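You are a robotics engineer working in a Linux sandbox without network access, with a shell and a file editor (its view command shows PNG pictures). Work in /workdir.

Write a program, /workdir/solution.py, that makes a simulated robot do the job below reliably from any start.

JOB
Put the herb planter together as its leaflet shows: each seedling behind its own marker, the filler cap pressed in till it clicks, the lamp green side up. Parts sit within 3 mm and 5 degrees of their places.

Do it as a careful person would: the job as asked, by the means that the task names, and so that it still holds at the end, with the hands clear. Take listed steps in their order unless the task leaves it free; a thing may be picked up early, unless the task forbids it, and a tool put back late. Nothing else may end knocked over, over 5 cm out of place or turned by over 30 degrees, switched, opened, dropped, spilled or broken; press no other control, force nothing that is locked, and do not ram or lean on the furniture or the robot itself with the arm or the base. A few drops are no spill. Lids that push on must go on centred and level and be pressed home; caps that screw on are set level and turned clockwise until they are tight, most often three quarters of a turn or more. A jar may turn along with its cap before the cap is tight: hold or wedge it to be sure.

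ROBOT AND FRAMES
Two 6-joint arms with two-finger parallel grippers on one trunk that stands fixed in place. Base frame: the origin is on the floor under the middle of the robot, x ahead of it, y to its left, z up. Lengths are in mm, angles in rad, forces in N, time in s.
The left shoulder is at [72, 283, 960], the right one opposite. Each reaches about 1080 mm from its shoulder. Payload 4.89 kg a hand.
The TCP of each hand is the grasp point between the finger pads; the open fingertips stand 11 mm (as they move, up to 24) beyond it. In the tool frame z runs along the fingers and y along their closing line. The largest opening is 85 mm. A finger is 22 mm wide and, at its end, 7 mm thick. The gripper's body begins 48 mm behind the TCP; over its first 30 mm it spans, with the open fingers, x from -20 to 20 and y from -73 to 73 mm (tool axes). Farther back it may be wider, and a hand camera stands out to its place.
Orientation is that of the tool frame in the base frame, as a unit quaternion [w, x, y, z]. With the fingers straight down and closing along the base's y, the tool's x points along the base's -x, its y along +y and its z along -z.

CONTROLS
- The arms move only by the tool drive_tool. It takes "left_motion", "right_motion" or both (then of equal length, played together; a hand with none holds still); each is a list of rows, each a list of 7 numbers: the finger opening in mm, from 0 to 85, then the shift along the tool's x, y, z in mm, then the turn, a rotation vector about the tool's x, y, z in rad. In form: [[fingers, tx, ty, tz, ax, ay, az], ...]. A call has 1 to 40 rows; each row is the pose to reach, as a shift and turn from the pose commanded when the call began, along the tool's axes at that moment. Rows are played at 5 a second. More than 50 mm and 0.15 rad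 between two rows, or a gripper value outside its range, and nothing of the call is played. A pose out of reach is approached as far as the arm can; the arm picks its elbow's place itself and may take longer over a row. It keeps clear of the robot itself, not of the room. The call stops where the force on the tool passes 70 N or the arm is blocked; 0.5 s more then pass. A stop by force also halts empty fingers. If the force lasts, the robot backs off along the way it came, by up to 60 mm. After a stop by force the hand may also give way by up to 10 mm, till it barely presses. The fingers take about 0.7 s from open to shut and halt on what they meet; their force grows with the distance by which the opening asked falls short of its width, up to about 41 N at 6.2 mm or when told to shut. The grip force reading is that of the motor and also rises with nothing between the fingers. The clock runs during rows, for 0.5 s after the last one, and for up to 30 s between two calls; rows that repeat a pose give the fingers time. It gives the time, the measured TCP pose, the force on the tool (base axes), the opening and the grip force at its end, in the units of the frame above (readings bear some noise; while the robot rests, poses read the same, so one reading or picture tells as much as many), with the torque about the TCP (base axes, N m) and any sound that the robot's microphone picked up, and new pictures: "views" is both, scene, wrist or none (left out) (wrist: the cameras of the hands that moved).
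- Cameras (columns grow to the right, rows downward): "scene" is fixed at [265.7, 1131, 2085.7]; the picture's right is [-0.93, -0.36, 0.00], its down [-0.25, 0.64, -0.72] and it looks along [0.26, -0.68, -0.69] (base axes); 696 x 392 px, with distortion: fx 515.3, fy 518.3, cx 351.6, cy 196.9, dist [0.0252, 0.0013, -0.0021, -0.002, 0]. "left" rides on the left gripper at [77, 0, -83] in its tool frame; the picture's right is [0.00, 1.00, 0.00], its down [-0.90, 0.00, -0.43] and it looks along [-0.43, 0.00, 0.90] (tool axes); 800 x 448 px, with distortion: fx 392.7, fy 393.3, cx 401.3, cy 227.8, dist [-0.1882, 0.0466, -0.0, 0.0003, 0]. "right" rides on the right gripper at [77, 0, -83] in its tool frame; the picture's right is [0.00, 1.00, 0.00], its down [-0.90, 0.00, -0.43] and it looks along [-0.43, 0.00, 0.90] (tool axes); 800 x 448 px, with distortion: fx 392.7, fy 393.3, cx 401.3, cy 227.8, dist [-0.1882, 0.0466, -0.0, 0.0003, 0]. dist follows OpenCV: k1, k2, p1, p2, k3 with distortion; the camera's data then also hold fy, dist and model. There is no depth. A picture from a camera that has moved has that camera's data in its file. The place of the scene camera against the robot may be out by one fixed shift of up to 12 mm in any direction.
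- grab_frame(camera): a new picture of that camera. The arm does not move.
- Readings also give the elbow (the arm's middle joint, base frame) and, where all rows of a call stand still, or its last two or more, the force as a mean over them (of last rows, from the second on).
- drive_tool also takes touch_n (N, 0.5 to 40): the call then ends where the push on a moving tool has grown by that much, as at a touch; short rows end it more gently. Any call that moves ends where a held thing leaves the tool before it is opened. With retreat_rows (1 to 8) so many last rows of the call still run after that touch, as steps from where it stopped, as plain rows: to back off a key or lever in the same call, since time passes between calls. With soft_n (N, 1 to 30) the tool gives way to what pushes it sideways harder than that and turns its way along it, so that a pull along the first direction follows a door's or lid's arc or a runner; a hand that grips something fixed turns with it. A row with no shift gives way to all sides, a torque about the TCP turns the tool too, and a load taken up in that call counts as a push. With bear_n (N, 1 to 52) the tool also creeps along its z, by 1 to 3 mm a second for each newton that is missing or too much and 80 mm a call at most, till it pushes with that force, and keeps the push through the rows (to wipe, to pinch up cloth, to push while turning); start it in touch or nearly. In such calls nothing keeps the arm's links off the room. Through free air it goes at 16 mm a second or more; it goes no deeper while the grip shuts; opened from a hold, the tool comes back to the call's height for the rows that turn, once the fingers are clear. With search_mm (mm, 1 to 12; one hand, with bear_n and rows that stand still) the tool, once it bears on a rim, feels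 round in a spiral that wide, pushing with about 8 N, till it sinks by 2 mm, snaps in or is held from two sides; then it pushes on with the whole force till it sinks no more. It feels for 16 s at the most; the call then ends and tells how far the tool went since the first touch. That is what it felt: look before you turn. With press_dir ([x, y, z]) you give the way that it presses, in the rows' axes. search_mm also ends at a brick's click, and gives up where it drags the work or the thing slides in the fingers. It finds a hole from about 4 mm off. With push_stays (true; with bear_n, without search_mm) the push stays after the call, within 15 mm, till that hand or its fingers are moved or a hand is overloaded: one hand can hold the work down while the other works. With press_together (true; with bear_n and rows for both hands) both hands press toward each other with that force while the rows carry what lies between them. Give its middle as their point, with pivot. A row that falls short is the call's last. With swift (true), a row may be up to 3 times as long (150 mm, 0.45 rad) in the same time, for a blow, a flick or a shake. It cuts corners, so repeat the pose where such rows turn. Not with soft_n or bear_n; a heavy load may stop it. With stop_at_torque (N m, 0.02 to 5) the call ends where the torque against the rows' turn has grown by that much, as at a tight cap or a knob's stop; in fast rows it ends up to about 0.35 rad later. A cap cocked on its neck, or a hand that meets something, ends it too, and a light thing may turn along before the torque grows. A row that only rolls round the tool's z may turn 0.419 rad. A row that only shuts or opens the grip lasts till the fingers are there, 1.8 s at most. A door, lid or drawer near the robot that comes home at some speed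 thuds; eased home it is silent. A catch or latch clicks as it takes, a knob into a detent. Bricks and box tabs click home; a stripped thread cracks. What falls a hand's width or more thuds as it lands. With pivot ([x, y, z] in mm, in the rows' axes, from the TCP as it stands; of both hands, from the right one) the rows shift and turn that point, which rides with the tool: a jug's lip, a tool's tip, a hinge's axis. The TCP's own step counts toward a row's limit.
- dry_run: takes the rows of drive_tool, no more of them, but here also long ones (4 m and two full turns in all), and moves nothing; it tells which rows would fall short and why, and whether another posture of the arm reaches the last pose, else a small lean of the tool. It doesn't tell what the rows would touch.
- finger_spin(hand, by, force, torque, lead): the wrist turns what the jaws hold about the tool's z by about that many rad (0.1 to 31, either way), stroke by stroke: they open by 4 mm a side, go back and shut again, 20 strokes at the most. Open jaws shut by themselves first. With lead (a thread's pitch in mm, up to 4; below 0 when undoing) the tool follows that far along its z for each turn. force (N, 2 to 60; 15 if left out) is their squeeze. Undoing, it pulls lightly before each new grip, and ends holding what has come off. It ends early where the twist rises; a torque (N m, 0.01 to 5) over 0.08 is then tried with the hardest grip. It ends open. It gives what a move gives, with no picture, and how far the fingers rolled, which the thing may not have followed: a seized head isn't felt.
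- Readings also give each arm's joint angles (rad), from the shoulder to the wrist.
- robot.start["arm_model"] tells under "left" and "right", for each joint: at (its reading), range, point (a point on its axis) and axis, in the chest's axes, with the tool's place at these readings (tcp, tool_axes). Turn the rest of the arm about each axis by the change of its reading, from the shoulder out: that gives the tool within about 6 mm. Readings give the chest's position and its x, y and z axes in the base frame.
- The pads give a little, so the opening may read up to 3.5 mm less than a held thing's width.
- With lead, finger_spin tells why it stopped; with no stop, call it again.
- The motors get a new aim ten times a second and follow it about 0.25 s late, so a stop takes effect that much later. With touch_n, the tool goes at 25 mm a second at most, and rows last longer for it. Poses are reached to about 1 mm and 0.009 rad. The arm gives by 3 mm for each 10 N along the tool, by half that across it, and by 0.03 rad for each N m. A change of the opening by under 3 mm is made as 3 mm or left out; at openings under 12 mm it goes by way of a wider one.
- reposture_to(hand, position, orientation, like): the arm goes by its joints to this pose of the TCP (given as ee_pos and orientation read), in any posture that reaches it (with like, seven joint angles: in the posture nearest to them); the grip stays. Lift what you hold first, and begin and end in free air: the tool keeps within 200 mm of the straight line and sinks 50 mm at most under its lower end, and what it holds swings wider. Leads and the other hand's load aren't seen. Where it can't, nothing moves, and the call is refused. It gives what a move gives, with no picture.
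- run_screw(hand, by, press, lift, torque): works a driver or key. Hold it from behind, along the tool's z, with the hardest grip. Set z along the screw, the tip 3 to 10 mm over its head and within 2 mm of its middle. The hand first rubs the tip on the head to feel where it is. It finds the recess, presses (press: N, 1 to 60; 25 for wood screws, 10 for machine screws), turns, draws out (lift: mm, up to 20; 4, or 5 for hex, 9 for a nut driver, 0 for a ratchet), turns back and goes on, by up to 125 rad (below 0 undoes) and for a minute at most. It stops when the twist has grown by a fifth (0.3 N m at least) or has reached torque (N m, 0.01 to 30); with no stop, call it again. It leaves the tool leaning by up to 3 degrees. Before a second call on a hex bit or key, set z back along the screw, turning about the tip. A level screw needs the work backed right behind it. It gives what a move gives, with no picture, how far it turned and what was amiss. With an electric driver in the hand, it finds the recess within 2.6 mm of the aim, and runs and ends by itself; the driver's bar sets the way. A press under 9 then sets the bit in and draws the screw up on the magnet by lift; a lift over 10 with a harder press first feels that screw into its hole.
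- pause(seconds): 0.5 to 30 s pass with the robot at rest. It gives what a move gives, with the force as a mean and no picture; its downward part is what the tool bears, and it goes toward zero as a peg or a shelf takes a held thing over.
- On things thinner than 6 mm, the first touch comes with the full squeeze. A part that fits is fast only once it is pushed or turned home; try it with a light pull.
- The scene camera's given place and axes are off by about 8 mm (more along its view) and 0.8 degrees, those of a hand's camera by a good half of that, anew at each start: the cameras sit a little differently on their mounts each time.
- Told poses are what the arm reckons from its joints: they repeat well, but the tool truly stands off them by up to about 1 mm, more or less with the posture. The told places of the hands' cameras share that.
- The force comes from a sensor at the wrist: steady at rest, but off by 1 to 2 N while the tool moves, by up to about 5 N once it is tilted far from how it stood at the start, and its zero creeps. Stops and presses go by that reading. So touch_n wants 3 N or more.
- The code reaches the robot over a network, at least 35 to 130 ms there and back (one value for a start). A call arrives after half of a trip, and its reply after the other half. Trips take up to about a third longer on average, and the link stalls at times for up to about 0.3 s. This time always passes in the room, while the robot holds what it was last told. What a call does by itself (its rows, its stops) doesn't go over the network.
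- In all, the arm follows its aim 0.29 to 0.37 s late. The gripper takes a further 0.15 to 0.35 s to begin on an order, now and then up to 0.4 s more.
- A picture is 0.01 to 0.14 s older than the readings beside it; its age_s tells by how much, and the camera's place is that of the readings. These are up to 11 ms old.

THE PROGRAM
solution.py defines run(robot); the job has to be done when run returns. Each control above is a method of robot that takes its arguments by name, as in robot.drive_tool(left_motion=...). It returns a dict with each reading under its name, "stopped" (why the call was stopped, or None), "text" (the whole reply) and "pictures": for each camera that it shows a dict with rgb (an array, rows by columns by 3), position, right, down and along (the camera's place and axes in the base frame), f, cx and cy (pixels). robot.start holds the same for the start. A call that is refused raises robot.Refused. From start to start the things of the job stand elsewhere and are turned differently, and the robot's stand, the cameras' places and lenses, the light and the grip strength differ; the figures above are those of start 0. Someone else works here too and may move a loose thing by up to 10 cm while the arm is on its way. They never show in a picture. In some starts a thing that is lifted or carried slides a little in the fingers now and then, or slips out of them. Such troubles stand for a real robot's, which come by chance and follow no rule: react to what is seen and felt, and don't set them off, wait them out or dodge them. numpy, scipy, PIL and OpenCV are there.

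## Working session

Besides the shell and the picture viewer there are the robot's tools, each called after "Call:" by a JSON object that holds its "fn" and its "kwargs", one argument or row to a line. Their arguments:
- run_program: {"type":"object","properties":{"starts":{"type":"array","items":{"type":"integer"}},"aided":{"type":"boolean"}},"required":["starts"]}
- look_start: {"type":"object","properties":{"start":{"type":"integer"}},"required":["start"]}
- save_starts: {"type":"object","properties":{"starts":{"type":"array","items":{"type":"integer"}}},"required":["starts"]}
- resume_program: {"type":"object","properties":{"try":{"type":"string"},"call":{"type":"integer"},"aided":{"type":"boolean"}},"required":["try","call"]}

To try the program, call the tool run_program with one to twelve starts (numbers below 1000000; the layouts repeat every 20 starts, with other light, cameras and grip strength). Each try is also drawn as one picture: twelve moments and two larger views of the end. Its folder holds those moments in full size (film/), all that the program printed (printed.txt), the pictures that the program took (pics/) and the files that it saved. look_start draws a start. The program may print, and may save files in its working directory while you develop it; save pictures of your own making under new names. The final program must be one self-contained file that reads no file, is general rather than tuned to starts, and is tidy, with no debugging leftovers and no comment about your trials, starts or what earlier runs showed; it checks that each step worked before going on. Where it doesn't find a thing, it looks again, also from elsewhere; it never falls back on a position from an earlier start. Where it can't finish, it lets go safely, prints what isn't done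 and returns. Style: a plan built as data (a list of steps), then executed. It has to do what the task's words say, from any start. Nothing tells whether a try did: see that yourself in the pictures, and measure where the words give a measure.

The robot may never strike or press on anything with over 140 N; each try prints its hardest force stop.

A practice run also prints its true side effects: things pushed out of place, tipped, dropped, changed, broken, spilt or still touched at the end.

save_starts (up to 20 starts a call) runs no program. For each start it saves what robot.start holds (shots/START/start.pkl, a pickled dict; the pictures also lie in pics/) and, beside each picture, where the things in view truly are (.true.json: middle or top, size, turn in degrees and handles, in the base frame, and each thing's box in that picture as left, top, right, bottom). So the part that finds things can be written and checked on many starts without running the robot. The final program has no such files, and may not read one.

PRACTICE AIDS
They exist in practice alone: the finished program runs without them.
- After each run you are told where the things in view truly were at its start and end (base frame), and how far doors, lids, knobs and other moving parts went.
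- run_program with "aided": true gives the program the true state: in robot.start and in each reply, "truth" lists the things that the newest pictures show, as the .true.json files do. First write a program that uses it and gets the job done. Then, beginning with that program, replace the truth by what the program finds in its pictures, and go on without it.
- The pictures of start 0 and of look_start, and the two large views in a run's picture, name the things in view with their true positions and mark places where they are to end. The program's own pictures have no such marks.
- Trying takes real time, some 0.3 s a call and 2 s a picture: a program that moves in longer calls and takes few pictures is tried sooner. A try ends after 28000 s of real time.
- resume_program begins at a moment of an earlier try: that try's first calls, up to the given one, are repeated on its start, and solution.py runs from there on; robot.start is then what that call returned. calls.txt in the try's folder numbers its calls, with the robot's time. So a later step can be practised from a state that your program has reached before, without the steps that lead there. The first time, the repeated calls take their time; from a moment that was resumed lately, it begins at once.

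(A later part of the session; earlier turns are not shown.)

```bash
cd /workdir; cat src/c_vision.py
```

```text
# ---------------------------------------------------------------- seeing

# Ranges of hue (degrees), saturation and brightness; a colour may have several.
COLOURS = {'blue': [(198, 230, 0.38, 1, 35, 999)], 'purple': [(243, 295, 0.2, 1, 30, 999)],
           'red': [(345, 13, 0.35, 1, 35, 999)], 'yellow': [(37, 64, 0.33, 1, 40, 999)],
           'orange': [(14, 34, 0.55, 1, 60, 999)], 'green': [(90, 142, 0.18, 1, 50, 999)],
           'wood': [(14, 48, 0.2, 0.8, 50, 999)], 'pale': [(0, 360, 0, 0.36, 60, 999)],
           'white': [(0, 360, 0, 0.12, 238, 999)], 'grey': [(0, 360, 0, 0.2, 0, 999)],
           'slate': [(195, 330, 0, 0.26, 0, 165), (0, 360, 0, 0.09, 0, 165), (0, 360, 0, 0.4, 0, 38)]}
WIDE, HIGH, FOCUS = 1020, 580, 393.0
CENTRE = np.array([WIDE / 2, HIGH / 2])
SIGHT = 580.0


@lru_cache(maxsize=None)
def lens_map(f, fy, cx, cy, dist):
    told = np.array([[f, 0, cx], [0, fy, cy], [0, 0, 1]])
    ideal = np.array([[FOCUS, 0, CENTRE[0]], [0, FOCUS, CENTRE[1]], [0, 0, 1]])
    return cv2.initUndistortRectifyMap(told, np.array(dist), None, ideal, (WIDE, HIGH), cv2.CV_32FC1)


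class View:
    """A hand camera's picture without distortion, and where it was taken."""

    def __init__(self, picture, arm):
        self.arm = arm
        u, v = lens_map(picture['f'], picture['fy'], picture['cx'], picture['cy'], tuple(picture['dist']))
        rgb = np.ascontiguousarray(picture['rgb'])
        self.rgb = cv2.remap(rgb, u, v, cv2.INTER_CUBIC, borderMode=cv2.BORDER_REPLICATE)
        self.smooth = cv2.GaussianBlur(self.rgb.astype(np.float32), (0, 0), 0.7)
        a, _, b = np.linalg.svd(np.column_stack([picture[k] for k in ('right', 'down', 'along')]))
        self.tool = pose(a @ b @ LENS[:3, :3].T, arm.at[:3, 3])
        self.opening = arm.width
        self.load = [Thing(arm.load.kind, self.tool @ arm.hold)] if arm.load else []
        self.free = ((u > 3) & (u < rgb.shape[1] - 4) & (v > 3) & (v < rgb.shape[0] - 4)).astype(np.uint8)
        self.free[[0, -1]] = self.free[:, [0, -1]] = 0
        self.cache = {}

    @property
    def eye(self):
        return self.tool @ LENS @ self.arm.mount

    def in_tool_frame(self):
        """The same picture, with places told from the tool."""
        view = copy(self)
        view.tool, view.load = np.eye(4), []
        return view

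    def project(self, points):
        local = carry(inverse(self.eye), points)
        return CENTRE + FOCUS * local[..., :2] / np.maximum(local[..., 2:], 1)

    def shows(self, points, things=()):
        """Which points lie in the picture, hidden neither by the fingers, their load nor things."""
        seen = lookup(self.free, self.project(points)) > 0
        eye, tool = self.eye[:3, 3], inverse(self.tool)
        start, end = carry(tool, eye), carry(tool, points)
        for low, high in finger_boxes(self.opening):
            with np.errstate(divide='ignore', invalid='ignore'):
                a, b = (np.subtract(low, 0.7) - start) / (end - start), (np.add(high, 0.7) - start) / (end - start)
            seen &= np.minimum(a, b).max(axis=-1) > np.minimum(np.maximum(a, b).min(axis=-1), 1)
        if things := [*things, *self.load]:
            sight = points[:, None] + unit(eye - points)[:, None] * np.arange(2.5, 110, 2.5)[:, None]
            for thing in things:
                near = thing.distance(sight[:, sight.shape[1] // 2]) < 56
                seen[near] &= thing.distance(sight[near], opaque=True).min(axis=1, initial=0) > -0.8
        return seen

    def beside_fingers(self):
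        if 'beside' not in self.cache:
            mask = self.free.copy()
            for box in finger_boxes(self.opening):
                corners = self.project(carry(self.tool, box_points(*box, 200)))
                cv2.fillConvexPoly(mask, cv2.convexHull(np.clip(corners, -4000, 4000).astype(np.int32)), 0)
            self.cache['beside'] = mask
        return self.cache['beside']

    def coloured(self, name):
        if 'hsv' not in self.cache:
            balanced = cv2.GaussianBlur(self.smooth * self.arm.balance, (0, 0), 0.8)
            self.cache['hsv'] = cv2.split(cv2.cvtColor(balanced.astype(np.float32), cv2.COLOR_RGB2HSV))
        if name not in self.cache:
            hue, saturation, value = self.cache['hsv']
            self.cache[name] = np.any([((hue - first) % 360 <= ((last - first) % 360 or 360))
                                       & (saturation >= dull) & (saturation <= vivid)
                                       & (value >= dark) & (value <= bright)
                                       for first, last, dull, vivid, dark, bright in COLOURS[name]], axis=0)
        return self.cache[name]

    def telling(self, name):
        """The pixels that speak for or against a colour; those washed out by glare do not."""
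        if ('telling', name) not in self.cache:
            glare = cv2.blur(self.coloured('white').astype(np.float32), (31, 31)) > 0.15
            self.cache['telling', name] = self.coloured(name) | ~(glare & self.coloured('grey'))
        return self.cache['telling', name]

    def covers(self, points):
        """Whether any of the points lies in the picture, near enough to make out a part."""
        near = np.linalg.norm(points - self.eye[:3, 3], axis=1) < SIGHT
        return (near & (lookup(self.free, self.project(points)) > 0)).any()

    def grain(self, coarse):
        """The edges' directions as doubled angles, spread over some pixels."""
        if coarse not in self.cache:
            light = np.log(cv2.GaussianBlur(self.smooth, (0, 0), 0.6 * coarse) + 25)
            gx, gy = cv2.Sobel(light, -1, 1, 0) / 8, cv2.Sobel(light, -1, 0, 1) / 8
            field = np.mean((gx + 1j * gy) ** 2, axis=2)
            field = field / (abs(field) + (0.03 / coarse) ** 2) * self.beside_fingers()
            spread = [cv2.GaussianBlur(part.astype(np.float32), (0, 0), 1.2 * coarse)
                      for part in (field.real, field.imag)]
            self.cache[coarse] = (spread[0] + 1j * spread[1]).astype(np.complex64)
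        return self.cache[coarse]


def lookup(image, pixels):
    u = np.clip(pixels[..., 0] + 0.5, 0, WIDE - 1).astype(np.int32)
    v = np.clip(pixels[..., 1] + 0.5, 0, HIGH - 1).astype(np.int32)
    return image.ravel()[v * WIDE + u]


def placed_edges(view, shape, at):
    points, along, out, weight, fall = shape.edges(carry(inverse(at), view.eye[:3, 3]))
    return carry(at, points), along @ at[:3, :3].T, out @ at[:3, :3].T, weight, fall


def colour_share(view, shape, at, shifts, things=None):
    """For each shift of a pose: how many of its patches have their colour, and how many show."""
    right, shown = np.zeros(len(shifts)), np.zeros(len(shifts))
    for name, points, normals in shape.patches:
        points = carry(at, points)
        points = points[dot(unit(view.eye[:3, 3] - points), normals @ at[:3, :3].T) > 0.15]
        if things is not None:
            points = points[view.shows(points, things)]
        pixels = view.project(points + shifts[:, None])
        free = lookup(view.telling(name), pixels) * (lookup(view.beside_fingers(), pixels) if things is None else 1)
        right += (lookup(view.coloured(name), pixels) * free).sum(axis=1)
        shown += free.sum(axis=1)
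    return right, shown


def likeness(views, shape, at, shifts, step):
    """A rough score for each shift of a pose, good to about step mm."""
    right, shown = np.sum([colour_share(view, shape, at, shifts) for view in views], axis=0)
    colours = (right + 0.2) / (shown + 1) if shape.patches else np.ones(len(shifts))
    worth = colours > 0.4
    total, count = np.zeros(worth.sum()), np.zeros(worth.sum())
    for view in views if worth.any() else ():
        points, along, _, weight, _ = placed_edges(view, shape, at)
        some = slice(None, None, 1 + len(points) // 90)
        points, along, weight = points[some], along[some], weight[some]
        way = (view.project(points + along) - view.project(points)) @ [1, 1j]
        normal = -np.conj(way ** 2) / (abs(way) ** 2 + 1e-9)
        coarse = int(np.clip(round(step * FOCUS / apart(view.eye, at) / 3.5), 1, 4))
        pixels = view.project(points + shifts[worth, None])
        total += (lookup(view.grain(coarse), pixels) * normal).real @ weight
        count += (lookup(view.beside_fingers(), pixels) + 0.5 / len(views)) @ weight
    scores = np.zeros(len(shifts))
    scores[worth] = total / (count + 1e-6) * np.sqrt(colours[worth])
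    return scores


def find_edges(view, shape, at, things, span):
    """Looks across each model edge for the picture's edge, up to span pixels away."""
    found = placed_edges(view, shape, at)
    seen = view.shows(found[0], things)
    points, along, out, weight, fall = (column[seen] for column in found)
    pixels = view.project(points)
    way = unit(view.project(points + 0.3 * along) - pixels)
    normal = way[:, ::-1] * [-1, 1]
    normal *= np.where(dot(normal, view.project(points + 0.3 * out) - pixels) < 0, -1, 1)[:, None]
    if not len(points):
        return points, normal, pixels, weight, weight
    across = np.arange(-span - 1.5, span + 1.6, 0.5)
    lines = pixels[:, None] + normal[:, None] * across[:, None]
    profile = sum(cv2.remap(view.smooth, (lines + k * way[:, None]).astype(np.float32), None, cv2.INTER_CUBIC,
                            borderMode=cv2.BORDER_REPLICATE) for k in (-1.5, 0, 1.5)) / 3
    slope, across = profile[:, 2:] - profile[:, :-2], across[2:-2]
    steep = np.sqrt(np.mean(slope ** 2, axis=2)) * (fall[:, None] * slope.sum(axis=2) <= 0)
    before, here, after = steep[:, :-2], steep[:, 1:-1], steep[:, 2:]
    peaks = np.sqrt(here) * (here >= before) * (here > after) * np.exp(-0.5 * (across / span) ** 2)
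    best = np.arange(len(points)), peaks.argmax(axis=1)
    a, b, c = before[best], here[best], after[best]
    offset = across[best[1]] + np.clip(0.25 * (a - c) / np.minimum(a - 2 * b + c, -1e-6), -0.25, 0.25)
    clear = (peaks[best] > 0) * np.clip((b - 1.5) / (2 + 0.05 * profile.mean(axis=(1, 2))), 0, 1)
    return points, normal, pixels + normal * offset[:, None], weight, clear


Fit = namedtuple('Fit', 'at edges colours count mount')


def fit(views, kind, guess, freedom, things=(), reach=3.0, frame=None, calibrate=False):
    """Moves a pose till the model's edges lie on the pictures' edges.

    freedom holds the likely errors (three turns, three shifts) about the axes of frame.
    With calibrate the camera's seat on the hand is fitted as well. The result tells the
    share of the edges in view that were met, that of the colours, and how much was in view.
    """
    frame = pose(at=guess[:3, 3]) if frame is None else frame
    arm, mount = views[0].arm, views[0].arm.mount
    scale = np.r_[np.radians(freedom[:3]), freedom[3:], np.array([0.01] * 3 + [5] * 3) * calibrate]
    shape, state, at = SHAPES[kind], np.zeros(12), guess
    for share in (1, 0.7, 0.45, 0.25, 0.1, 0):
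        spans = [max(2.0, share * reach * FOCUS / apart(view.eye, at)) for view in views]
        found = [find_edges(view, shape, at, [Thing(kind, at), *things], span) for view, span in zip(views, spans)]
        local = [carry(inverse(at), edges[0]) for edges in found]
        for _ in range(4):
            normal_matrix, gradient, misses = np.eye(12), state.copy(), []
            for view, span, points, (_, normal, target, weight, clear) in zip(views, spans, local, found):
                points, eye = carry(at, points), view.eye
                seen = carry(inverse(eye), points)
                miss = dot(view.project(points) - target, normal)
                pull = np.c_[normal, -dot(normal, seen[:, :2]) / seen[:, 2]] * FOCUS / seen[:, 2:]
                base_pull = pull @ eye[:3, :3].T
                rows = np.c_[np.cross(points - frame[:3, 3], base_pull) @ frame[:3, :3],
                             base_pull @ frame[:3, :3], -np.cross(seen, pull), -pull] * scale
                trust = weight * clear / (1 + (miss / (0.25 * span)) ** 2) / (0.4 * span) ** 2
                normal_matrix += rows.T @ (rows * trust[:, None])
                gradient += rows.T @ (trust * miss)
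                misses.append(miss * min(1.0, apart(eye, at) / 200))
            state -= np.linalg.solve(normal_matrix, gradient)
            move = state * scale
            at = frame @ shift(*move[3:6]) @ twist(move[:3]) @ inverse(frame) @ guess
            if calibrate:
                arm.mount = mount @ shift(*move[9:]) @ twist(move[6:9])
    weight, clear = (np.concatenate([edges[k] for edges in found]) for k in (3, 4))
    met = (abs(np.concatenate(misses)) < 0.9) * np.minimum(2 * clear, 1)
    right, shown = np.sum([colour_share(view, shape, at, np.zeros((1, 3)), list(things)) for view in views],
                          axis=0)[:, 0]
    fitted, arm.mount = arm.mount, mount
    if shape.rounded:
        at = pose((swing(guess[:3, 2], at[:3, 2]) @ guess)[:3, :3], at[:3, 3])
    return Fit(at, weight @ met / (weight.sum() + 3), (right + 0.7) / (shown + 1), weight.sum(), fitted)


def search(views, shape, stances, low, high, step, most=8):
    """The likeliest poses of a shape, each one of the stances moved within a rectangle."""
    tile = step * 20
    hits = []
    for x, y in product(np.arange(low[0], high[0], tile), np.arange(low[1], high[1], tile)):
        grid = np.meshgrid(np.arange(x, min(x + tile, high[0]), step),
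                           np.arange(y, min(y + tile, high[1]), step), [0])
        places = np.stack(grid, -1).reshape(-1, 3)
        middle = places.mean(axis=0)
        near = [view for view in views if view.covers(carry(shift(*middle) @ stances[0], shape.skin))]
        if shape.patches:
            name, points, _ = shape.patches[0]
            spread = (places[::3, None] + carry(stances[0], points[::2])).reshape(-1, 3)
            if not any(lookup(view.coloured(name) & (view.free > 0), view.project(spread)).mean() > 0.004
                       for view in near):
                continue
        for stance in stances if near else ():
            scores = likeness(near, shape, shift(*middle) @ stance, places - middle, step)
            hits.append((scores.max(), shift(*places[scores.argmax()]) @ stance))
    best = []
    for score, at in sorted(hits, key=lambda hit: -hit[0]):
        if score < 0.1 or len(best) == most:
            break
        if all(apart(at, other) > 14 or turned(at, other) > 40 for other in best):
            best.append(at)
    return best
```

```bash
cd /workdir; cat src/d_arms.py
```

```text
# ---------------------------------------------------------------- the arms

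OPEN = 85.0
Posture = namedtuple('Posture', 'slack roll pan aslant bones')


class Arm:
    """One arm with its hand, its camera and what it holds."""

    def __init__(self, robot, side):
        self.robot, self.side = robot, side
        self.sign = 1 if side == 'left' else -1
        self.shoulder = np.array([60.0, 420.0 * self.sign, 960.0])
        self.mount, self.balance = np.eye(4), np.ones(3)
        self.calibrated = False
        self.opening = OPEN
        self.grip = None     # the grip in use, from the approach till the hand is clear again
        self.load = None     # the thing in the hand
        self.gripped = None  # its pose in the tool's frame as it was taken
        self.hold = None     # that pose as it was last seen
        self.setbacks = 0    # troubles since it was taken
        self.misses = 0      # how many of them were failures to get it in
        self.sounds = ''     # what was heard since then
        self.read(robot.start)
        self.aim = self.at

    def read(self, reply):
        w, x, y, z = reply[f'{self.side}_orientation']
        self.at = pose(Rotation.from_quat([x, y, z, w]).as_matrix(), reply[f'{self.side}_ee_pos'])
        self.width = reply[f'{self.side}_grip_width']
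        self.pressure = reply[f'{self.side}_finger_force']
        self.sounds += str(reply.get('heard') or '')
        self.reply = reply
        if self.load:
            self.load.at = self.at @ self.hold

    @property
    def pinches(self):
        """Whether the jaws, at rest, bear on something."""
        return self.width > self.opening + 1.5 or self.opening > 0 and self.pressure > 0.6

    def posture(self, tool):
        """The reach left at a pose, the turns of the last and the first joint, how far the tool
        leans out of the arm's plane, and points in the links."""
        along = tool[:3, 2]
        wrist = tool[:3, 3] - 242 * along
        x, y, _ = wrist - self.shoulder
        pan = np.arctan2(y, x) + self.sign * np.arcsin(134 / max(np.hypot(x, y), 135))
        left = np.array([-np.sin(pan), np.cos(pan), 0])
        pivot = unit(np.cross(along, left))
        knee = wrist - 100 * pivot
        end = knee + 134 * self.sign * left
        span, line = np.linalg.norm(end - self.shoulder), unit(end - self.shoulder)
        near = (span ** 2 + 425 ** 2 - 392 ** 2) / (2 * span)
        elbow = self.shoulder + near * line + np.sqrt(max(425 ** 2 - near ** 2, 0)) * np.cross(line, left)
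        roll = np.arctan2(-tool[:3, 0] @ np.cross(pivot, along), -tool[:3, 0] @ pivot)
        bones = [a + np.arange(count)[:, None] / count * (b - a) for a, b, count in (
            (wrist + 50 * along, wrist, 1), (wrist, knee, 3), (knee, end, 3), (end, elbow, 9))]
        return Posture(817 - span, np.degrees(roll), np.degrees(pan), 90 - angle(along, left), np.vstack(bones))

    def reaches(self, tool, spare=4):
        if angle(tool[:3, 2], -Z) > 80 - spare:
            return False
        posture = self.posture(tool)
        return spare <= posture.slack < 520 and abs(posture.roll) < 170 - spare and abs(posture.aslant) < 62 - spare

    def drawn_in(self, tool, by=0):
        """A pose moved toward the shoulder by so much, or as far as it takes to reach it."""
        toward = unit((self.shoulder - tool[:3, 3]) * [1, 1, 0])
        while by < 400 and self.posture(shift(*toward * by) @ tool).slack < 4:
            by += 8
        return shift(*toward * by) @ tool

    def bearing(self, tool):
        """A pose's place, its turn about the upright as the last joint is wound, and its lean after that."""
        level, posture = swing(tool[:3, 2], -Z) @ tool, self.posture(tool)
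        yaw = np.degrees(np.arctan2(-level[1, 0], -level[0, 0]))
        yaw += 360 * round((posture.pan + posture.roll - yaw) / 360)
        return np.r_[tool[:3, 3], yaw, rotvec(turn(Z, -yaw) @ tool @ inverse(DOWN))]

    def line(self, start, goal, stride, swivel=6, eased=False):
        """Poses on the way to a goal; what hangs upright at both ends stays upright."""
        a, b = self.bearing(start), self.bearing(goal)
        turning = abs(b[3] - a[3]) + np.degrees(np.linalg.norm(b[4:] - a[4:]))
        steps = max(apart(start, goal) / stride, turning / swivel, 0.1) * (1.5 if eased else 1)
        shares = np.linspace(0, 1, int(np.ceil(steps)) + 1)[1:]
        if eased:
            shares = shares ** 2 * (3 - 2 * shares)
        return [shift(*c[:3]) @ turn(Z, c[3]) @ twist(c[4:]) @ DOWN for c in a + shares[:, None] * (b - a)]

    def drive(self, poses, views='none', **guards):
        """Plays poses as rows. Tells why it was stopped, if it was."""
        while poses:
            count = min([40] + [k for k, tool in enumerate(poses) if k and turned(self.aim, tool) > 150])
            played, poses = poses[:count], poses[count:]
            steps = [inverse(self.aim) @ tool for tool in played]
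            rows = [[float(value) for value in (self.opening, *step[:3, 3], *rotvec(step))] for step in steps]
            try:
                self.read(self.robot.drive_tool(**{f'{self.side}_motion': rows},
                                                views='none' if poses else views, **guards))
            except self.robot.Refused as refusal:
                raise Trouble(f'a move of the {self.side} arm was refused: {refusal}') from None
            astray = apart(played[-1], self.at) > 4 or turned(played[-1], self.at) > 2
            self.aim = self.at if astray or self.reply['stopped'] else played[-1]
            if self.reply['stopped']:
                return self.reply['stopped']
        return None

    def move(self, *goals, look=False):
        """Goes through free air by straight lines, and takes a picture at the end if asked."""
        for corners in (goals, goals[-1:]):
            poses = [self.aim]
            for goal in corners:
                poses += self.line(poses[-1], goal, 35 if self.load else 45, eased=True)
            stopped = self.drive(poses[1:] + poses[-1:], views='wrist' if look else 'none')
            if stopped:
                raise Trouble(f'the {self.side} arm was {stopped}')
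            if self.aim is not self.at:
                break
        if apart(self.at, goals[-1]) > 8:
            raise Trouble(f'the {self.side} arm fell short')
        if len(poses) > 3:
            self.aim = shift(*0.6 * (self.at[:3, 3] - self.aim[:3, 3])) @ self.aim
        return View(self.reply['pictures'][self.side], self) if look else None

    def look(self):
        """A picture from where it is, once the fingers are at rest."""
        self.fingers(self.opening)
        return View(self.robot.grab_frame(camera=self.side)['pictures'][self.side], self)

    def trim(self, goal, within=0.25):
        """Goes to a pose close by, making up for what the arm lags behind its aim."""
        for _ in range(3):
            self.move(shift(*self.aim[:3, 3] - self.at[:3, 3]) @ goal)
            if apart(self.at, goal) < within:
                break

    def feel(self, way, stride, force=5):
        """Goes straight by so much, or till it touches something. Tells why it stopped, if it did."""
        start, was = self.aim, self.at[:3, 3]
        stopped = self.drive(self.line(start, shift(*way) @ start, stride), touch_n=force)
        if touched(stopped):
            self.aim = shift(*unit(way) * (unit(way) @ (self.at[:3, 3] - was))) @ start
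        return stopped

    def push(self, force, **search):
        """Presses straight down on what it touches."""
        self.drive([self.aim] * 6, bear_n=force, press_dir=[float(-v) for v in self.aim[2, :3]], **search)
        self.aim = self.at

    def fingers(self, opening):
        self.opening = opening
        for _ in range(3):
            if not self.drive([self.aim] * 4):
                break


def touched(stopped):
    return 'as was asked' in (stopped or '')
```

```bash
cd /workdir; cat src/e_bench.py
```

```text
# ---------------------------------------------------------------- the table top

WORKSPACE = np.array([(590, -720), (1170, 720)])
TABLE_SPAN = 505.0  # how far to either side of the trough parts are looked for
# Likely errors of a pose, as fit takes them.
STANDING = (0.5, 0.5, 6, 3, 3, 1.5)  # of a part that was sighted upright
TUMBLED = (6, 6, 6, 4, 4, 5)         # of one that was sighted in another way
KNOWN = (0.7, 0.7, 3, 2.5, 2.5, 0.6)  # of one that was measured before
LEVEL = (0.05, 0.05, 3, 2.5, 2.5, 0.6)  # of such a one that stands
STEADY = (0.1, 0.1, 0.6, 2, 2, 0.6)  # of the planter
SEATED = (1, 1, 1, 2, 2, 1.5)  # of a part that was put in
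# Pictures of the left half of the table, as x, y, yaw and tilt; those of the right half mirror them.
SWEEPS = [[(780, y, 0, 20) for y in (460, 240, 20)],
          [(690, y, 25, -10) for y in (520, 300, 80)] + [(950, y, -30, 15) for y in (80, 300, 520)]]
# Pictures of one spot, as yaw and tilt.
ALL_ROUND = ((-70, 10), (0, -10), (70, 10))
FAR_APART = ((-75, 28), (0, -20), (75, 28))
FROM_THE_FRONT = ((-40, 30), (0, 35), (40, 30))


def good(found):
    return found.edges > 0.56 and found.colours > 0.55 and found.count > 20


def weight(found):
    """How strongly pictures speak for a fit."""
    return (found.edges - 0.5) * found.count ** 0.5


def leaning(target, yaw, tilt, distance):
    """The tool's pose from which its camera looks at a point."""
    axes = turn(Z, yaw) @ turn(Y, -tilt) @ DOWN
    return shift(*target) @ axes @ pose(LENS[:3, :3]) @ shift(z=-distance) @ inverse(LENS)


def spins(shape, at):
    """The poses that look like a given one, that one first where the part is not round."""
    if shape.rounded:
        level = np.degrees(np.arctan2(-at[2, 1], -at[2, 0])) if angle(at[:3, 2], Z) > 10 else 0
        return [at @ turn(Z, level + spin) for spin in range(0, 360, 15)]
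    return [at, at @ turn(Z, 180)] if shape.half_turn else [at]


def nearest(shape, seat, at):
    """Of the poses that look like seat, the one that is the least turn away from at."""
    if shape.rounded:
        return pose((swing(at[:3, 2], seat[:3, 2]) @ at)[:3, :3], seat[:3, 3])
    return min(spins(shape, seat), key=lambda spun: turned(spun, at))


class Bench:
    """What is known of the table top, and the ways over it."""

    def __init__(self, robot, kinds):
        self.arms = [Arm(robot, side) for side in ('right', 'left')]
        self.things = []
        self.missing = [Thing(kind) for kind in kinds]
        self.letdowns = []  # the tool's poses in grips that failed
        self.ghosts = []    # sightings that a closer look disproved: the part's kind and its pose
        self.table = 750.0
        self.region = WORKSPACE

    def all(self, kind):
        return [thing for thing in self.things if thing.kind == kind]

    def others(self, *left_out):
        return [thing for thing in self.things if thing not in left_out]

    def solid(self, *left_out):
        """The parts that are in no hand, and can hide one another."""
        held = [arm.load for arm in self.arms]
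        return [thing for thing in self.others(*left_out, *held) if thing.kind not in ('holder', 'leaflet')]

    def holder(self, thing):
        """The holder that a thing stands in, if it stands on a board."""
        foot = thing.at @ shift(z=-thing.shape.height)
        on_board = abs(foot[2, 3] - self.table - BOARD) < 4.5 and angle(foot[:3, 2], Z) < 8
        return [Thing('holder', foot @ shift(z=thing.shape.socket))] * bool(on_board and thing.shape.socket)

    def relocate(self, thing, at):
        """Notes a thing's new pose; the planter moves as a whole."""
        if thing.fitted:
            motion = at @ inverse(thing.at)
            for part in self.things:
                part.at = motion @ part.at if part.fitted else part.at
        thing.at = at

    def lose(self, thing):
        self.things.remove(thing)
        self.missing.insert(0, thing)

    # ------------------------------------------------------------ getting about

    def gaps(self, arm, tool, opening, things, load=None, floor=None):
        """The room that a pose leaves to the floor and to each thing, beyond a safe margin."""
        groups = [carry(tool, points) for points in hand_points(round(opening))]
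        groups += [arm.posture(tool).bones, np.zeros((0, 3)) if load is None else carry(tool, load)]
        points = np.vstack(groups)
        margins = np.repeat([1, 3, 6, 64, 2], [len(group) for group in groups])
        floor = self.table + BOARD if floor is None else floor
        return np.array([(points[:, 2] - margins).min() - floor]
                        + [(thing.distance(points, margins + 20) - margins).min() for thing in things])

    def route(self, arm, goal):
        """Corners of a way to a pose that keeps the arm and its load clear of everything."""
        load = carry(arm.hold, arm.load.shape.skin) if arm.load else None
        things = self.others(arm.load)

        def room(tool):
            return self.gaps(arm, tool, arm.opening, things, load)

        ends = [(end, room(end)) for end in (arm.aim, goal)]

        def clear(tool, margin):
            needed = np.min([gaps - 2 + 0.2 * apart(tool, end) for end, gaps in ends], axis=0)
            return arm.reaches(tool, 0) and (room(tool) >= np.minimum(needed, margin)).all()

        top = max(arm.aim[2, 3], goal[2, 3])
        for margin in (18, 6):
            for rise, back in sorted(product((0, 30, 70, 120, 170, 230), (0, 90, 200)), key=sum):
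                corners = [arm.drawn_in(shift(z=top + rise - end[2, 3]) @ end, back) for end, _ in ends] + [goal]
                legs = [leg for leg in zip([arm.aim] + corners, corners) if not np.allclose(*leg, atol=1e-3)]
                if all(clear(tool, margin) for leg in legs for tool in arm.line(*leg, 22, 9)):
                    return [end for _, end in legs] or [goal]
        raise Trouble(f'there is no clear way for the {arm.side} arm')

    def park(self, arm):
        rest = shift(500, 500 * arm.sign, 1100) @ DOWN
        if apart(arm.aim, rest) > 10:
            arm.move(*self.route(arm, rest))

    def go(self, arm, goal, look=False):
        """Takes an arm to a pose, with the other one out of its way."""
        for other in self.arms:
            if other is not arm:
                self.park(other)
        return arm.move(*self.route(arm, goal), look=look)

    def look_over(self, arm, target, yaw, tilt):
        """A picture of a point, from above the tallest part."""
        ceiling = max([self.table + 210] + [thing.skin[:, 2].max() for thing in self.solid() if thing.fitted]) + 25
        for distance in range(280, 520, 10):
            tool = leaning(target, yaw, tilt, distance)
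            if carry(tool, np.vstack(hand_points(OPEN)))[:, 2].min() > ceiling:
                break
        arm.opening, tool = OPEN, arm.drawn_in(tool)
        for _ in range(8):
            if self.gaps(arm, tool, OPEN, self.things).min() < 15:
                tool = arm.drawn_in(shift(z=12) @ tool, 16)
        return self.go(arm, tool, look=True)

    def look_around(self, arm, target, angles=ALL_ROUND):
        facing = arm.posture(leaning(target, 0, 0, 300)).pan * (angles != FROM_THE_FRONT)
        return [self.look_over(arm, target, facing + yaw, tilt) for yaw, tilt in angles]

    def sweep(self, arm, stops):
        return [self.look_over(arm, (x, y * arm.sign, self.table + 40), yaw * arm.sign, tilt)
                for x, y, yaw, tilt in stops]

    def handiest(self, target):
        """The free arm that has the least far to reach to a point."""
        return min((arm for arm in self.arms if not arm.load), key=lambda arm: np.linalg.norm(target - arm.shoulder))

    # ------------------------------------------------------------ finding things

    def measure(self, thing, views, freedom=None, reach=4.0, calibrate=False):
        """Fits a thing to pictures, from where it is thought to be."""
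        views = [view for view in views if view.covers(thing.skin)] or views
        guess = thing.at
        if not freedom and angle(guess[:3, 2], Z) < 1.5:
            guess, freedom = levelled(guess), STEADY if thing.fitted else LEVEL
        return fit(views, thing.kind, guess, freedom or KNOWN, self.solid(thing) + self.holder(thing), reach,
                   shift(*thing.middle), calibrate)

    def confirm(self, thing, views):
        """Makes sure that a thing is where it was, and notes its pose more exactly."""
        found = self.measure(thing, views)
        if good(found) or found.edges > 0.7 and found.count > 100:
            self.relocate(thing, found.at)
        elif found.colours < 0.4 or found.count > 20 and (found.edges < 0.4 or apart(found.at, thing.at) > 2.5):
            thing.doubtful = True
            raise Trouble(f'the {thing.kind} is not where it was')

    def stances(self, thing, effort):
        """Poses to search for, with the search's step and their likely errors.

        By effort: as laid out, turned any way, fallen over, on top of something, leaning on something.
        """
        shape = thing.shape
        big = shape.skin[:, 0].max() > 100
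        step = 7.0 if big else 3.0 if effort < 2 else 4.5
        stride = min(15, np.degrees(1.6 * step / shape.skin[:, 0].max()))
        feet = [thing.skin[:, 2].min() - self.table] if thing.fitted and thing.at is not None else shape.stands
        yaws, leans = np.arange(0, 180 if shape.half_turn and effort < 2 else 360, stride), [turn(X, 0)]
        if effort == 0:
            yaws = [side + off for side in range(0, 180 if shape.half_turn else 360, 90)
                    for off in stride * np.arange(-2, 3)]
        if effort > 1 and (thing.fitted or thing.kind == 'leaflet') or effort == 1 and shape.rounded:
            feet = []
        elif effort > 1:
            feet = (0, BOARD) if effort == 2 else range(0, 100, 11)
            leans += [turn(X, lean) for lean in shape.lies]
        if effort > 2 and big and thing.at is not None:
            yaws = np.degrees(np.arctan2(thing.at[1, 0], thing.at[0, 0])) + stride * np.arange(-8, 9)
        if effort > 3:
            leans = ([turn(axis, lean) for axis in (X, Y) for lean in (-28, -14, 14, 28)] if big else
                     [turn(X, lean) for lean in range(15, 180, 15)])
        poses = [shift(z=self.table + foot) @ shape.resting(lean, yaw) for foot, lean in product(feet, leans)
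                 for yaw in ([0] if shape.rounded and abs(lean[2, 2]) > 0.999 else yaws)]
        return poses, step, STANDING if effort < 2 else TUMBLED

    def sightings(self, thing, views, region, effort):
        """Fits at the poses at which the pictures show a thing's kind."""
        stances, step, freedom = self.stances(thing, effort)
        rough = not views[0].arm.calibrated
        guesses = search(views, thing.shape, stances, *np.clip(region, *self.region), step) if stances else []
        fits = [self.measure(Thing(thing.kind, guess), views, freedom, step * (2 if rough else 1.5), rough)
                for guess in guesses]
        return list(filter(good, fits))

    def believable(self, kind, at):
        """Whether a sighting is neither of a part that is known nor one that was disproved."""
        new = Thing(kind, at)
        if any(kind == ghost and apart(at, where) < 12 and turned(at, nearest(new.shape, where, at)) < 20
               for ghost, where in self.ghosts):
            return False
        core = new.middle + 0.8 * (new.skin - new.middle)
        return all(np.linalg.norm(new.middle - thing.middle) > 20
                   and np.mean(thing.distance(core, opaque=True) < -1) < 0.06
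                   for thing in self.things if thing.family == new.family)

    def gather(self, kind, albums, effort):
        """Notes the missing things of a kind that sets of pictures show, each within its region.
        A weak sighting is looked at from nearby first."""
        wanted = [thing for thing in self.missing if thing.kind == kind]
        fits = [found for album in albums if wanted for found in self.sightings(wanted[0], *album, effort)]
        for found in sorted(fits, key=weight, reverse=True):
            if not wanted or not self.believable(kind, found.at):
                continue
            if weight(found) < 1.7 and kind != 'leaflet' and all(arm.calibrated for arm in self.arms):
                seen = Thing(kind, found.at)
                found = self.measure(seen, self.look_around(self.handiest(seen.middle), seen.middle), TUMBLED)
                if not good(found) or weight(found) < 0.8:
                    self.ghosts.append((kind, seen.at))
                    continue
            thing = wanted.pop(0)
            if thing.at is None:
                thing.at = nearest(thing.shape, found.at, turn(Z, -45))
            self.relocate(thing, nearest(thing.shape, found.at, thing.at))
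            self.missing.remove(thing)
            self.things.append(thing)

    def gather_all(self, things, albums, efforts):
        for effort, kind in product(range(efforts), dict.fromkeys(thing.kind for thing in things)):
            self.gather(kind, albums, effort)

    def half(self, arm):
        """An arm's half of the table."""
        return np.c_[WORKSPACE[:, 0], sorted([-60 * arm.sign, WORKSPACE[1, 1] * arm.sign])]

    def comb(self, sweeps):
        """Searches the whole table for missing parts, from one set of directions after another."""
        for stops in sweeps:
            if any(thing.kind != 'leaflet' for thing in self.missing):
                free = [arm for arm in self.arms if not arm.load]
                albums = [(self.sweep(arm, stops), self.half(arm) if len(free) > 1 else WORKSPACE) for arm in free]
                self.gather_all(self.missing, albums, 4)

    def calibrate(self, arm, kind):
        """Finds how a camera sits on its hand, from all round a big part. Returns the pictures."""
        arm.move(shift(z=max(0, 1080 - arm.aim[2, 3])) @ arm.aim)
        for thing in self.all(kind):
            self.lose(thing)
        for stops in SWEEPS:
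            views = self.sweep(arm, stops)
            for effort in range(2):
                self.gather(kind, [(views, WORKSPACE)], effort)
            if self.all(kind):
                break
        else:
            raise Trouble(f'the {kind} is not to be seen')
        gauge = self.all(kind)[0]
        views += self.look_around(arm, gauge.at[:3, 3], FAR_APART)
        for reach in (12, 3):
            found = self.measure(gauge, views, (1, 1, 3, 8, 8, 8), reach, calibrate=True)
            gauge.at, arm.mount = found.at, found.mount
        if found.edges < 0.7:
            arm.mount = np.eye(4)
            raise Trouble(f'the pictures of the {kind} disagree')
        height = found.at[2, 3] - gauge.shape.height - gauge.shape.stands[0]
        self.table = (self.table + height) / 2 if any(other.calibrated for other in self.arms) else height
        arm.calibrated = True
        return views

    def balance(self, arm, views):
        """Sets a camera's colours so that the trough is white."""
        for trough in self.all('trough'):
            points = carry(trough.at, trough.shape.patches[0][1])
            seen = np.vstack([view.smooth[tuple(view.project(points[view.shows(points)]).astype(int).T[::-1])]
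                              for view in views])
            if len(seen):
                arm.balance = 1 / np.median(seen / seen.mean(axis=1, keepdims=True), axis=0)
        for view in views:
            view.cache.clear()
```

```bash
cd /workdir; sed -n 1,290p src/f_steps.py
```

```text
# ---------------------------------------------------------------- the plan

# point: where the pads meet the part; heading: 0 closes along its y; bite: how far the
# fingertips go beyond the point; squeeze and spread: the openings to hold and to clear it;
# tilts: how far the tool may lean from the part's z; cost: how much other grips are preferred;
# stages: openings at which the jaws halt as they shut, so as not to overshoot into a soft part.
Grip = namedtuple('Grip', 'point heading width bite squeeze spread tilts cost stages', defaults=[()])
UPRIGHT = (0, 10, 20, 30, 38, 45, 52, -10, -20, -30, -38, -45, -52)
STEEP = (52, 60, 70, -60, -70)
CROSSWISE = (77, 90, 105, -77, -90, -105)
UPENDED = (120, 135, -120, -135)
GRIPS = {
    'float': [Grip((0, 0, -16), 0, 12, 10, 0, 32, UPRIGHT[:7], 0),
              Grip((0, 0, -22), 0, 12, 2, 0, 32, STEEP, 15),
              Grip((0, 0, -50), 0, 12, 6, 0, 32, CROSSWISE, 10)],
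    'deck': [Grip((0, -34.4, -4), heading, 51, bite, 0, 62, tilts, 0) for heading in (0, 180)
             for bite, tilts in ((4.5, (0,)), (3, (10, -10)))]
            + [Grip((x, 12, -4), heading, 29, 4.5, 0, 42, (0,), 15) for x in (-36, 36) for heading in (90, 270)],
    'cup': [Grip((0, 0, -5), 0, 56, 7, 48.5, 68, UPRIGHT + STEEP[1:], 0),
            Grip((0, 0, -7), 0, 56, 10, 48.5, 68, CROSSWISE, 0),
            Grip((0, 0, -38), 0, 39, 6, 35, 62, UPENDED, 10)],
    'seedling': [Grip((0, 0, -8), 0, 35, 7, 31.5, 47, UPRIGHT + STEEP[1:], 0, (38, 34.5)),
                 Grip((0, 0, -12), 0, 35, 10, 31.5, 47, CROSSWISE, 0, (38, 34.5))],
    'marker': [Grip((0, 0, -7), heading, 38, bite, 0, 49, tilts, 9 - bite) for heading in (90, 270)
               for bite, tilts in ((9, UPRIGHT), (-3, (70, -70)), (-5, (60, -60)), (0.8, (90, -90)))],
    'cap': [Grip((0, 0, -5), 0, 36, 4.5, 33, 48, UPRIGHT, 0),
            Grip((0, 0, -7), 0, 36, -2, 33, 48, (45, 52, 60, -45, -52) + UPENDED, 15)],
    'post': [Grip((0, 0, -40), 0, 14, 14, 0, 34, UPRIGHT[:7], 0),
             Grip((0, 0, -65), 0, 14, 14, 0, 34, UPRIGHT[3:7], -3),
             *[Grip((0, 0, -65), 0, 14, bite, 0, 34, (tilt, -tilt), 30 - 3 * bite)
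               for tilt, bite in ((70, 2), (60, 0), (48, -2.5))],
             Grip((0, 0, -100), 0, 14, 5, 0, 34, (90, -90), 10)],
    'lamp': [Grip((x, 0, -6), heading, 36, 9, 0, 50, UPRIGHT, abs(x) / 3)
             for x in (0, -25, 25, -50, 50) for heading in (0, 180)],
}
FINGERTIPS = Grip((0, 0, 0), 0, 0, 0, 0, 0, UPRIGHT[:3], 0)

# gauges: the big parts on which the right and the left camera are calibrated.
Survey = namedtuple('Survey', 'title gauges')
# seat: the part's top on its base; entry: how far it goes in; hover: how far over its seat it is
# lined up; drop: how far over it it may be let go; push: the force with which it may feel for its
# hole; aside: for a part that hides its base, how far behind its seat it is held to see the base.
Insert = namedtuple('Insert', 'title kind base seat entry hover drop push aside', defaults=(0, 10, ()))
Press = namedtuple('Press', 'title kind forces')
Check = namedtuple('Check', 'title')

COLUMNS = {'sage': -CUP_PITCH, 'dill': 0.0, 'mint': CUP_PITCH}
PLAN = [
    Survey('find the parts', ('deck', 'trough')),
    Insert('float into its tube', 'float', 'trough', (*FLOAT_AT, 36), 35, 50),
    Insert('deck onto the trough', 'deck', 'trough', (0, 0, 10), 6, 56, drop=2, aside=(120,)),
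    *[Insert(f'net cup for the {herb}', 'cup', 'deck', (COLUMNS[herb], CUP_ROW, 10), 45, 60, drop=12)
      for herb in reversed(HERBS)],
    *[Insert(f'{herb} seedling', f'{herb} seedling', 'deck', (COLUMNS[herb], CUP_ROW, 27), 53, 66, drop=10, push=0)
      for herb in HERBS],
    *[Insert(f'{herb} marker', f'{herb} marker', 'deck', (COLUMNS[herb], SLOT_ROW, 26), 24, 38, drop=6)
      for herb in HERBS],
    Insert('filler cap into its hole', 'cap', 'deck', (*CAP_AT, 14), 5, 26, drop=3),
    Press('filler cap pressed till it clicks', 'cap', (12, 20, 28, 36, 44, 52)),
    Insert('left post', 'post', 'deck', (-POST_SPAN, CUP_ROW, 154), 45, 67),
    Insert('right post', 'post', 'deck', (POST_SPAN, CUP_ROW, 154), 45, 67),
    Insert('lamp, green side up', 'lamp', 'deck', (0, CUP_ROW, 151), 19, 34, aside=(110, -110)),
    Check('last look at the planter'),
]
MOST_TRIES = 12

# ---------------------------------------------------------------- handling parts

STAND_OFF = 70.0
PAD_GIVE = 0.1  # mm for each N of grip
# Likely errors of a held part about the tool's axes: as it was gripped, and after it has slid.
IN_HAND = (0.3, 0.8, 0.3, 0.5, 0.5, 0.8)
SLID = (0.5, 5, 0.5, 3, 0.6, 3)
SIDESTEPS = (0, 0, 3, -3, 5.5, -5.5)  # along the camera's sight, for one try at a seat after another
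Berth = namedtuple('Berth', 'at entry hover drop push')  # a pose to take a part from or bring it to
Way = namedtuple('Way', 'cost arm grip hold tool')       # hold: the tool in the part's frame


def holds(shape, grips):
    """The ways to grip a part: their cost, the grip, and the tool in the part's frame."""
    ways = []
    for grip in grips:
        for tilt in grip.tilts:
            tool = (shift(*grip.point) @ turn(Z, grip.heading) @ turn(Y, -tilt) @ DOWN
                    @ shift(z=grip.bite - fingertip(grip.width)))
            if shape.distance(carry(tool, hand_points(grip.spread)[2]), 20).min() > 3:
                ways.append((grip.cost + 3 * (tilt < 0), grip, tool))
    return ways


def squared(held, planned, point):
    """A part's pose in the tool's frame, once the pads have centred it and squared it to themselves."""
    axes = swing(held[:3, :3] @ planned[1, :3], Y) @ pose(held[:3, :3])
    return shift(*carry(held, point) * [1, 0, 1]) @ axes @ shift(*-point)


def sits(shape, at, seat):
    """Whether a pose is that of a seat."""
    seat = nearest(shape, seat, at)
    x, y, _ = carry(at - seat, -Z * min(shape.height / 2, 25))
    return np.hypot(x, y) < 3.2 and abs(carry(at - seat, shape.skin)[:, 2]).max() < 3.6 and turned(at, seat) < 5


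class Hands(Bench):
    """Takes parts up and puts them down."""

    def best_way(self, arm, grip, hold, thing, berth, limit=np.inf, lax=0):
        """The easiest way for the hand to meet a part in a berth; its cost is endless if there is none."""
        things, best = self.others(thing), Way(np.inf, arm, grip, hold, None)
        floor = min(self.table + BOARD, carry(berth.at, thing.shape.skin)[:, 2].min())
        for count, spun in enumerate(spins(thing.shape, berth.at)):
            tool = spun @ hold
            lean = angle(tool[:3, 2], -Z)
            cost = lean / 10 + (lean / 17) ** 2 + 40 * count * thing.shape.half_turn
            if cost > min(limit, best.cost) or not all(
                    arm.reaches(stop, 4 - lax) for stop in (tool, tool @ shift(z=-STAND_OFF), shift(z=berth.hover) @ tool)):
                continue
            posture = arm.posture(tool)
            cost += abs(posture.roll) / 60 + 60 / (posture.slack + 5)
            cost += 12 * sum(apart(tool, failed) < 15 and turned(tool, failed) < 25 for failed in self.letdowns)
            if cost > min(limit, best.cost):
                continue
            gaps = self.gaps(arm, tool, grip.width, things, floor=floor)
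            if berth.drop and -berth.drop - lax < gaps.min() < 0:
                tool = shift(z=min(0.3 - gaps.min(), berth.drop)) @ tool
                gaps = self.gaps(arm, tool, grip.width, things, floor=floor)
            passes = [(tool @ shift(z=-back), grip.spread) for back in (0, 15, 35, STAND_OFF)]
            for stop, opening in passes + [(shift(z=berth.hover * share) @ tool, grip.width) for share in (0.5, 1)]:
                if gaps.min() >= -lax:
                    gaps = np.minimum(gaps, self.gaps(arm, stop, opening, things, floor=floor))
            cost += 6 * np.sum(np.clip(1 - gaps / 10, 0, 1) ** 2)
            if gaps.min() >= -lax and cost < best.cost:
                best = Way(cost, arm, grip, hold, tool)
        return best

    def way_in(self, arm, berth):
        """The way to bring the held thing into a berth, if need be with less than the usual room."""
        for lax in (0, 3):
            way = self.best_way(arm, arm.grip, inverse(arm.hold), arm.load, berth, lax=lax)
            if way.cost < np.inf:
                return way
        return None

    def choose(self, thing, start, goal, options):
        """The arm and grip with which a thing can be both taken from one berth and put into another."""
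        best = Way(np.inf, None, None, None, None)
        for cost, arm, grip, hold in options:
            take = self.best_way(arm, grip, hold, thing, start, best.cost - cost)
            cost += take.cost
            if cost < best.cost:
                cost += self.best_way(arm, grip, hold, thing, goal, best.cost - cost).cost
                best = take._replace(cost=cost) if cost < best.cost else best
        return best

    def options(self, thing, berth=None):
        """All arms and grips for a thing, or those that can meet it in a berth."""
        return [(cost, arm, grip, hold) for cost, grip, hold in holds(thing.shape, GRIPS[thing.family])
                for arm in self.arms if not berth or self.best_way(arm, grip, hold, thing, berth).cost < np.inf]

    def rests(self, thing, at):
        """Berths in which a thing may wait: where it is at a pose, or in front of the trough."""
        shape, lying = thing.shape, Thing(thing.kind, at)
        spots = [(*lying.middle[:2], lying.skin[:, 2].min())]
        spots += [(*carry(trough.at, (0, -125, 0))[:2], self.table) for trough in self.all('trough')]
        leans = [0] * (0 in shape.stands) + [lean for lean in shape.lies if lean < 120]
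        for spot, lean in product(spots, leans):
            for yaw in range(0, 360, 30) if lean else [0]:
                rest = shift(*spot) @ shape.resting(turn(X, lean), yaw)
                skin = carry(rest, shape.skin)
                if (spot[2] < self.table + 12 and skin[:, 0].min() > WORKSPACE[0, 0] + 25
                        and all(other.distance(skin, 10).min() > 8 for other in self.others(thing))):
                    yield Berth(rest, 0, 40, 4, 0)

    def detour(self, thing, start, goal):
        """A way to a rest from which a thing can go to its goal, or at least is no longer upside down."""
        takes, puts = self.options(thing, start), self.options(thing, goal)
        best = Way(np.inf, None, None, None, None), None
        for rest in self.rests(thing, thing.at):
            way = self.choose(thing, start, rest, takes)
            if way.cost < best[0].cost:
                onward = self.choose(thing, rest._replace(drop=0), goal, puts).cost
                cost = way.cost + (min(onward, 200) if thing.at[2, 2] < -0.5 else onward)
                best = (way._replace(cost=cost), rest) if cost < best[0].cost else best
        return best

    def fetch(self, thing, way, rise):
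        """Takes a thing and lifts it clear."""
        arm, grip, hold = way.arm, way.grip, inverse(thing.at) @ way.tool
        arm.opening = grip.spread
        views = [self.go(arm, way.tool @ shift(z=-STAND_OFF), look=True)]
        self.letdowns.append(way.tool)
        self.confirm(thing, views)
        arm.move(thing.at @ hold @ shift(z=-STAND_OFF))
        thing.doubtful, arm.grip = True, grip
        if arm.feel(arm.aim[:3, 2] * STAND_OFF, 5):
            if apart(arm.at, thing.at @ hold) > 3:
                raise Trouble(f'the hand met something on its way to the {thing.kind}')
            hold = inverse(thing.at) @ arm.aim @ shift(z=-1.5)
        views.append(arm.move(thing.at @ hold, look=True))
        for some in (views[1:], views):
            self.confirm(thing, some)
        miss = carry(inverse(arm.at), (thing.at @ hold)[:3, 3]) * [1, 1, 0]
        if np.linalg.norm(miss) > 0.7:
            arm.move(arm.aim @ shift(*miss))
        held = inverse(arm.at) @ thing.at
        for opening in (*grip.stages, grip.squeeze):
            arm.fingers(opening)
        if not (arm.pinches or grip.stages) or not (grip.squeeze or grip.width) - 4 < arm.width < grip.width + 3:
            raise Trouble(f'the fingers missed the {thing.kind}')
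        self.letdowns.pop()
        self.things += self.holder(thing)
        thing.home, thing.doubtful = thing.at, False
        arm.load, arm.setbacks, arm.misses, arm.sounds = thing, 0, 0, ''
        arm.hold = arm.gripped = squared(held, inverse(hold), carry(hold, fingertip(grip.width) * Z))
        self.look_at_load(arm, [arm.move(shift(z=rise) @ arm.aim, look=True)])

    def look_at_load(self, arm, views):
        """Sees how the held thing sits in the fingers, and whether it is still there."""
        thing, grip, tool = arm.load, arm.grip, views[-1].tool
        views, pads = [view.in_tool_frame() for view in views], shift(z=12)
        span = arm.width + PAD_GIVE * arm.pressure
        squash = pose(np.diag([1, np.clip(span / grip.width, 0.8, 1) if grip.squeeze else 1, 1]))

        def seen(guess, freedom, reach):
            found = fit(views, thing.kind, squash @ guess, freedom, reach=reach, frame=pads)
            return found._replace(at=found.at @ inverse(squash @ guess) @ guess)

        found = seen(arm.gripped, IN_HAND, 3)
        if found.edges < 0.85:
            guesses = [shift(*-sunk * tool[2, :3]) @ about(pads[:3, 3], turn(Y, swung)) @ arm.gripped
                       for sunk, swung in product((0, 4, 8, -5, -11), (0, -4, 4, -9, 9, -15, 15))]
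            slid = max((seen(at, SLID, 4) for at in guesses), key=lambda other: other.edges * good(other))
            if good(slid) and slid.edges > found.edges + 0.13:
                found, arm.gripped = slid, slid.at
        if not arm.pinches and (found.edges < 0.5 or found.colours < 0.45 or not grip.stages):
            arm.load, thing.doubtful = None, True
            raise Trouble(f'the {thing.kind} has left the {arm.side} hand')
        arm.hold = found.at if good(found) else arm.gripped
        thing.at = tool @ arm.hold

    def lower(self, arm, goal, berth, early):
        """Lowers the held thing by feel till the tool is at its goal, or early mm over it.
        Returns how far it stayed over that."""
        def left():
            return arm.at[2, 3] - goal[2, 3] - early

        stopped = arm.feel(-Z * max(0.1, left() + early - berth.entry - 4), 3.5)
        if not stopped:
            arm.trim(shift(z=berth.entry + 4) @ goal)
        beyond = 3 if berth.push and not early else 0.5 - min(early, 0.5)
        for height, stride in ((berth.entry - early - 6, 1.2), (6, 3.5), (-beyond, 1.2)):
            if not stopped and left() > max(height, -beyond) + 0.5:
                stopped = arm.feel(-Z * (left() - max(height, -beyond)), stride)
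        for search in ({}, {'search_mm': 3}, {'search_mm': 3}):
            if touched(stopped) and berth.push and left() > 2:
                arm.push(berth.push, **search)
                if search and left() > berth.entry - early - 3:
                    break
        return left()

    def release(self, arm):
        """Opens the fingers and draws the hand back. Returns a picture of what it has left."""
        if arm.load:
            arm.load.doubtful, arm.load = True, None
        arm.fingers(arm.grip.spread)
        arm.grip = None
        return arm.move(arm.drawn_in(arm.aim @ shift(z=-STAND_OFF)), look=True)

    def set_down(self, arm, berths):
        """Puts the held thing into the first of the berths that takes it."""
        for berth in berths:
            if way := self.way_in(arm, berth):
                self.go(arm, shift(z=berth.hover) @ way.tool)
                if self.lower(arm, way.tool, berth, 0) < max(6, berth.entry / 2):
                    break
                arm.move(shift(z=way.tool[2, 3] + berth.hover - arm.aim[2, 3]) @ arm.aim)
        else:
            arm.feel(-Z * (arm.load.skin[:, 2].min() - self.table), 3.5)
        self.release(arm)

    def put_back(self, arm):
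        thing = arm.load
        socket = thing.shape.socket * bool(self.holder(Thing(thing.kind, thing.home)))
        self.things = [other for other in self.things if other.kind != 'holder' or other.distance(
            carry(thing.home, [(0, 0, -thing.shape.height)]))[0] > 0]
        home = Berth(thing.home, socket, 60, 3, 8 * bool(socket and not thing.shape.leafy))
        self.set_down(arm, [home, *self.rests(thing, thing.home)])
```

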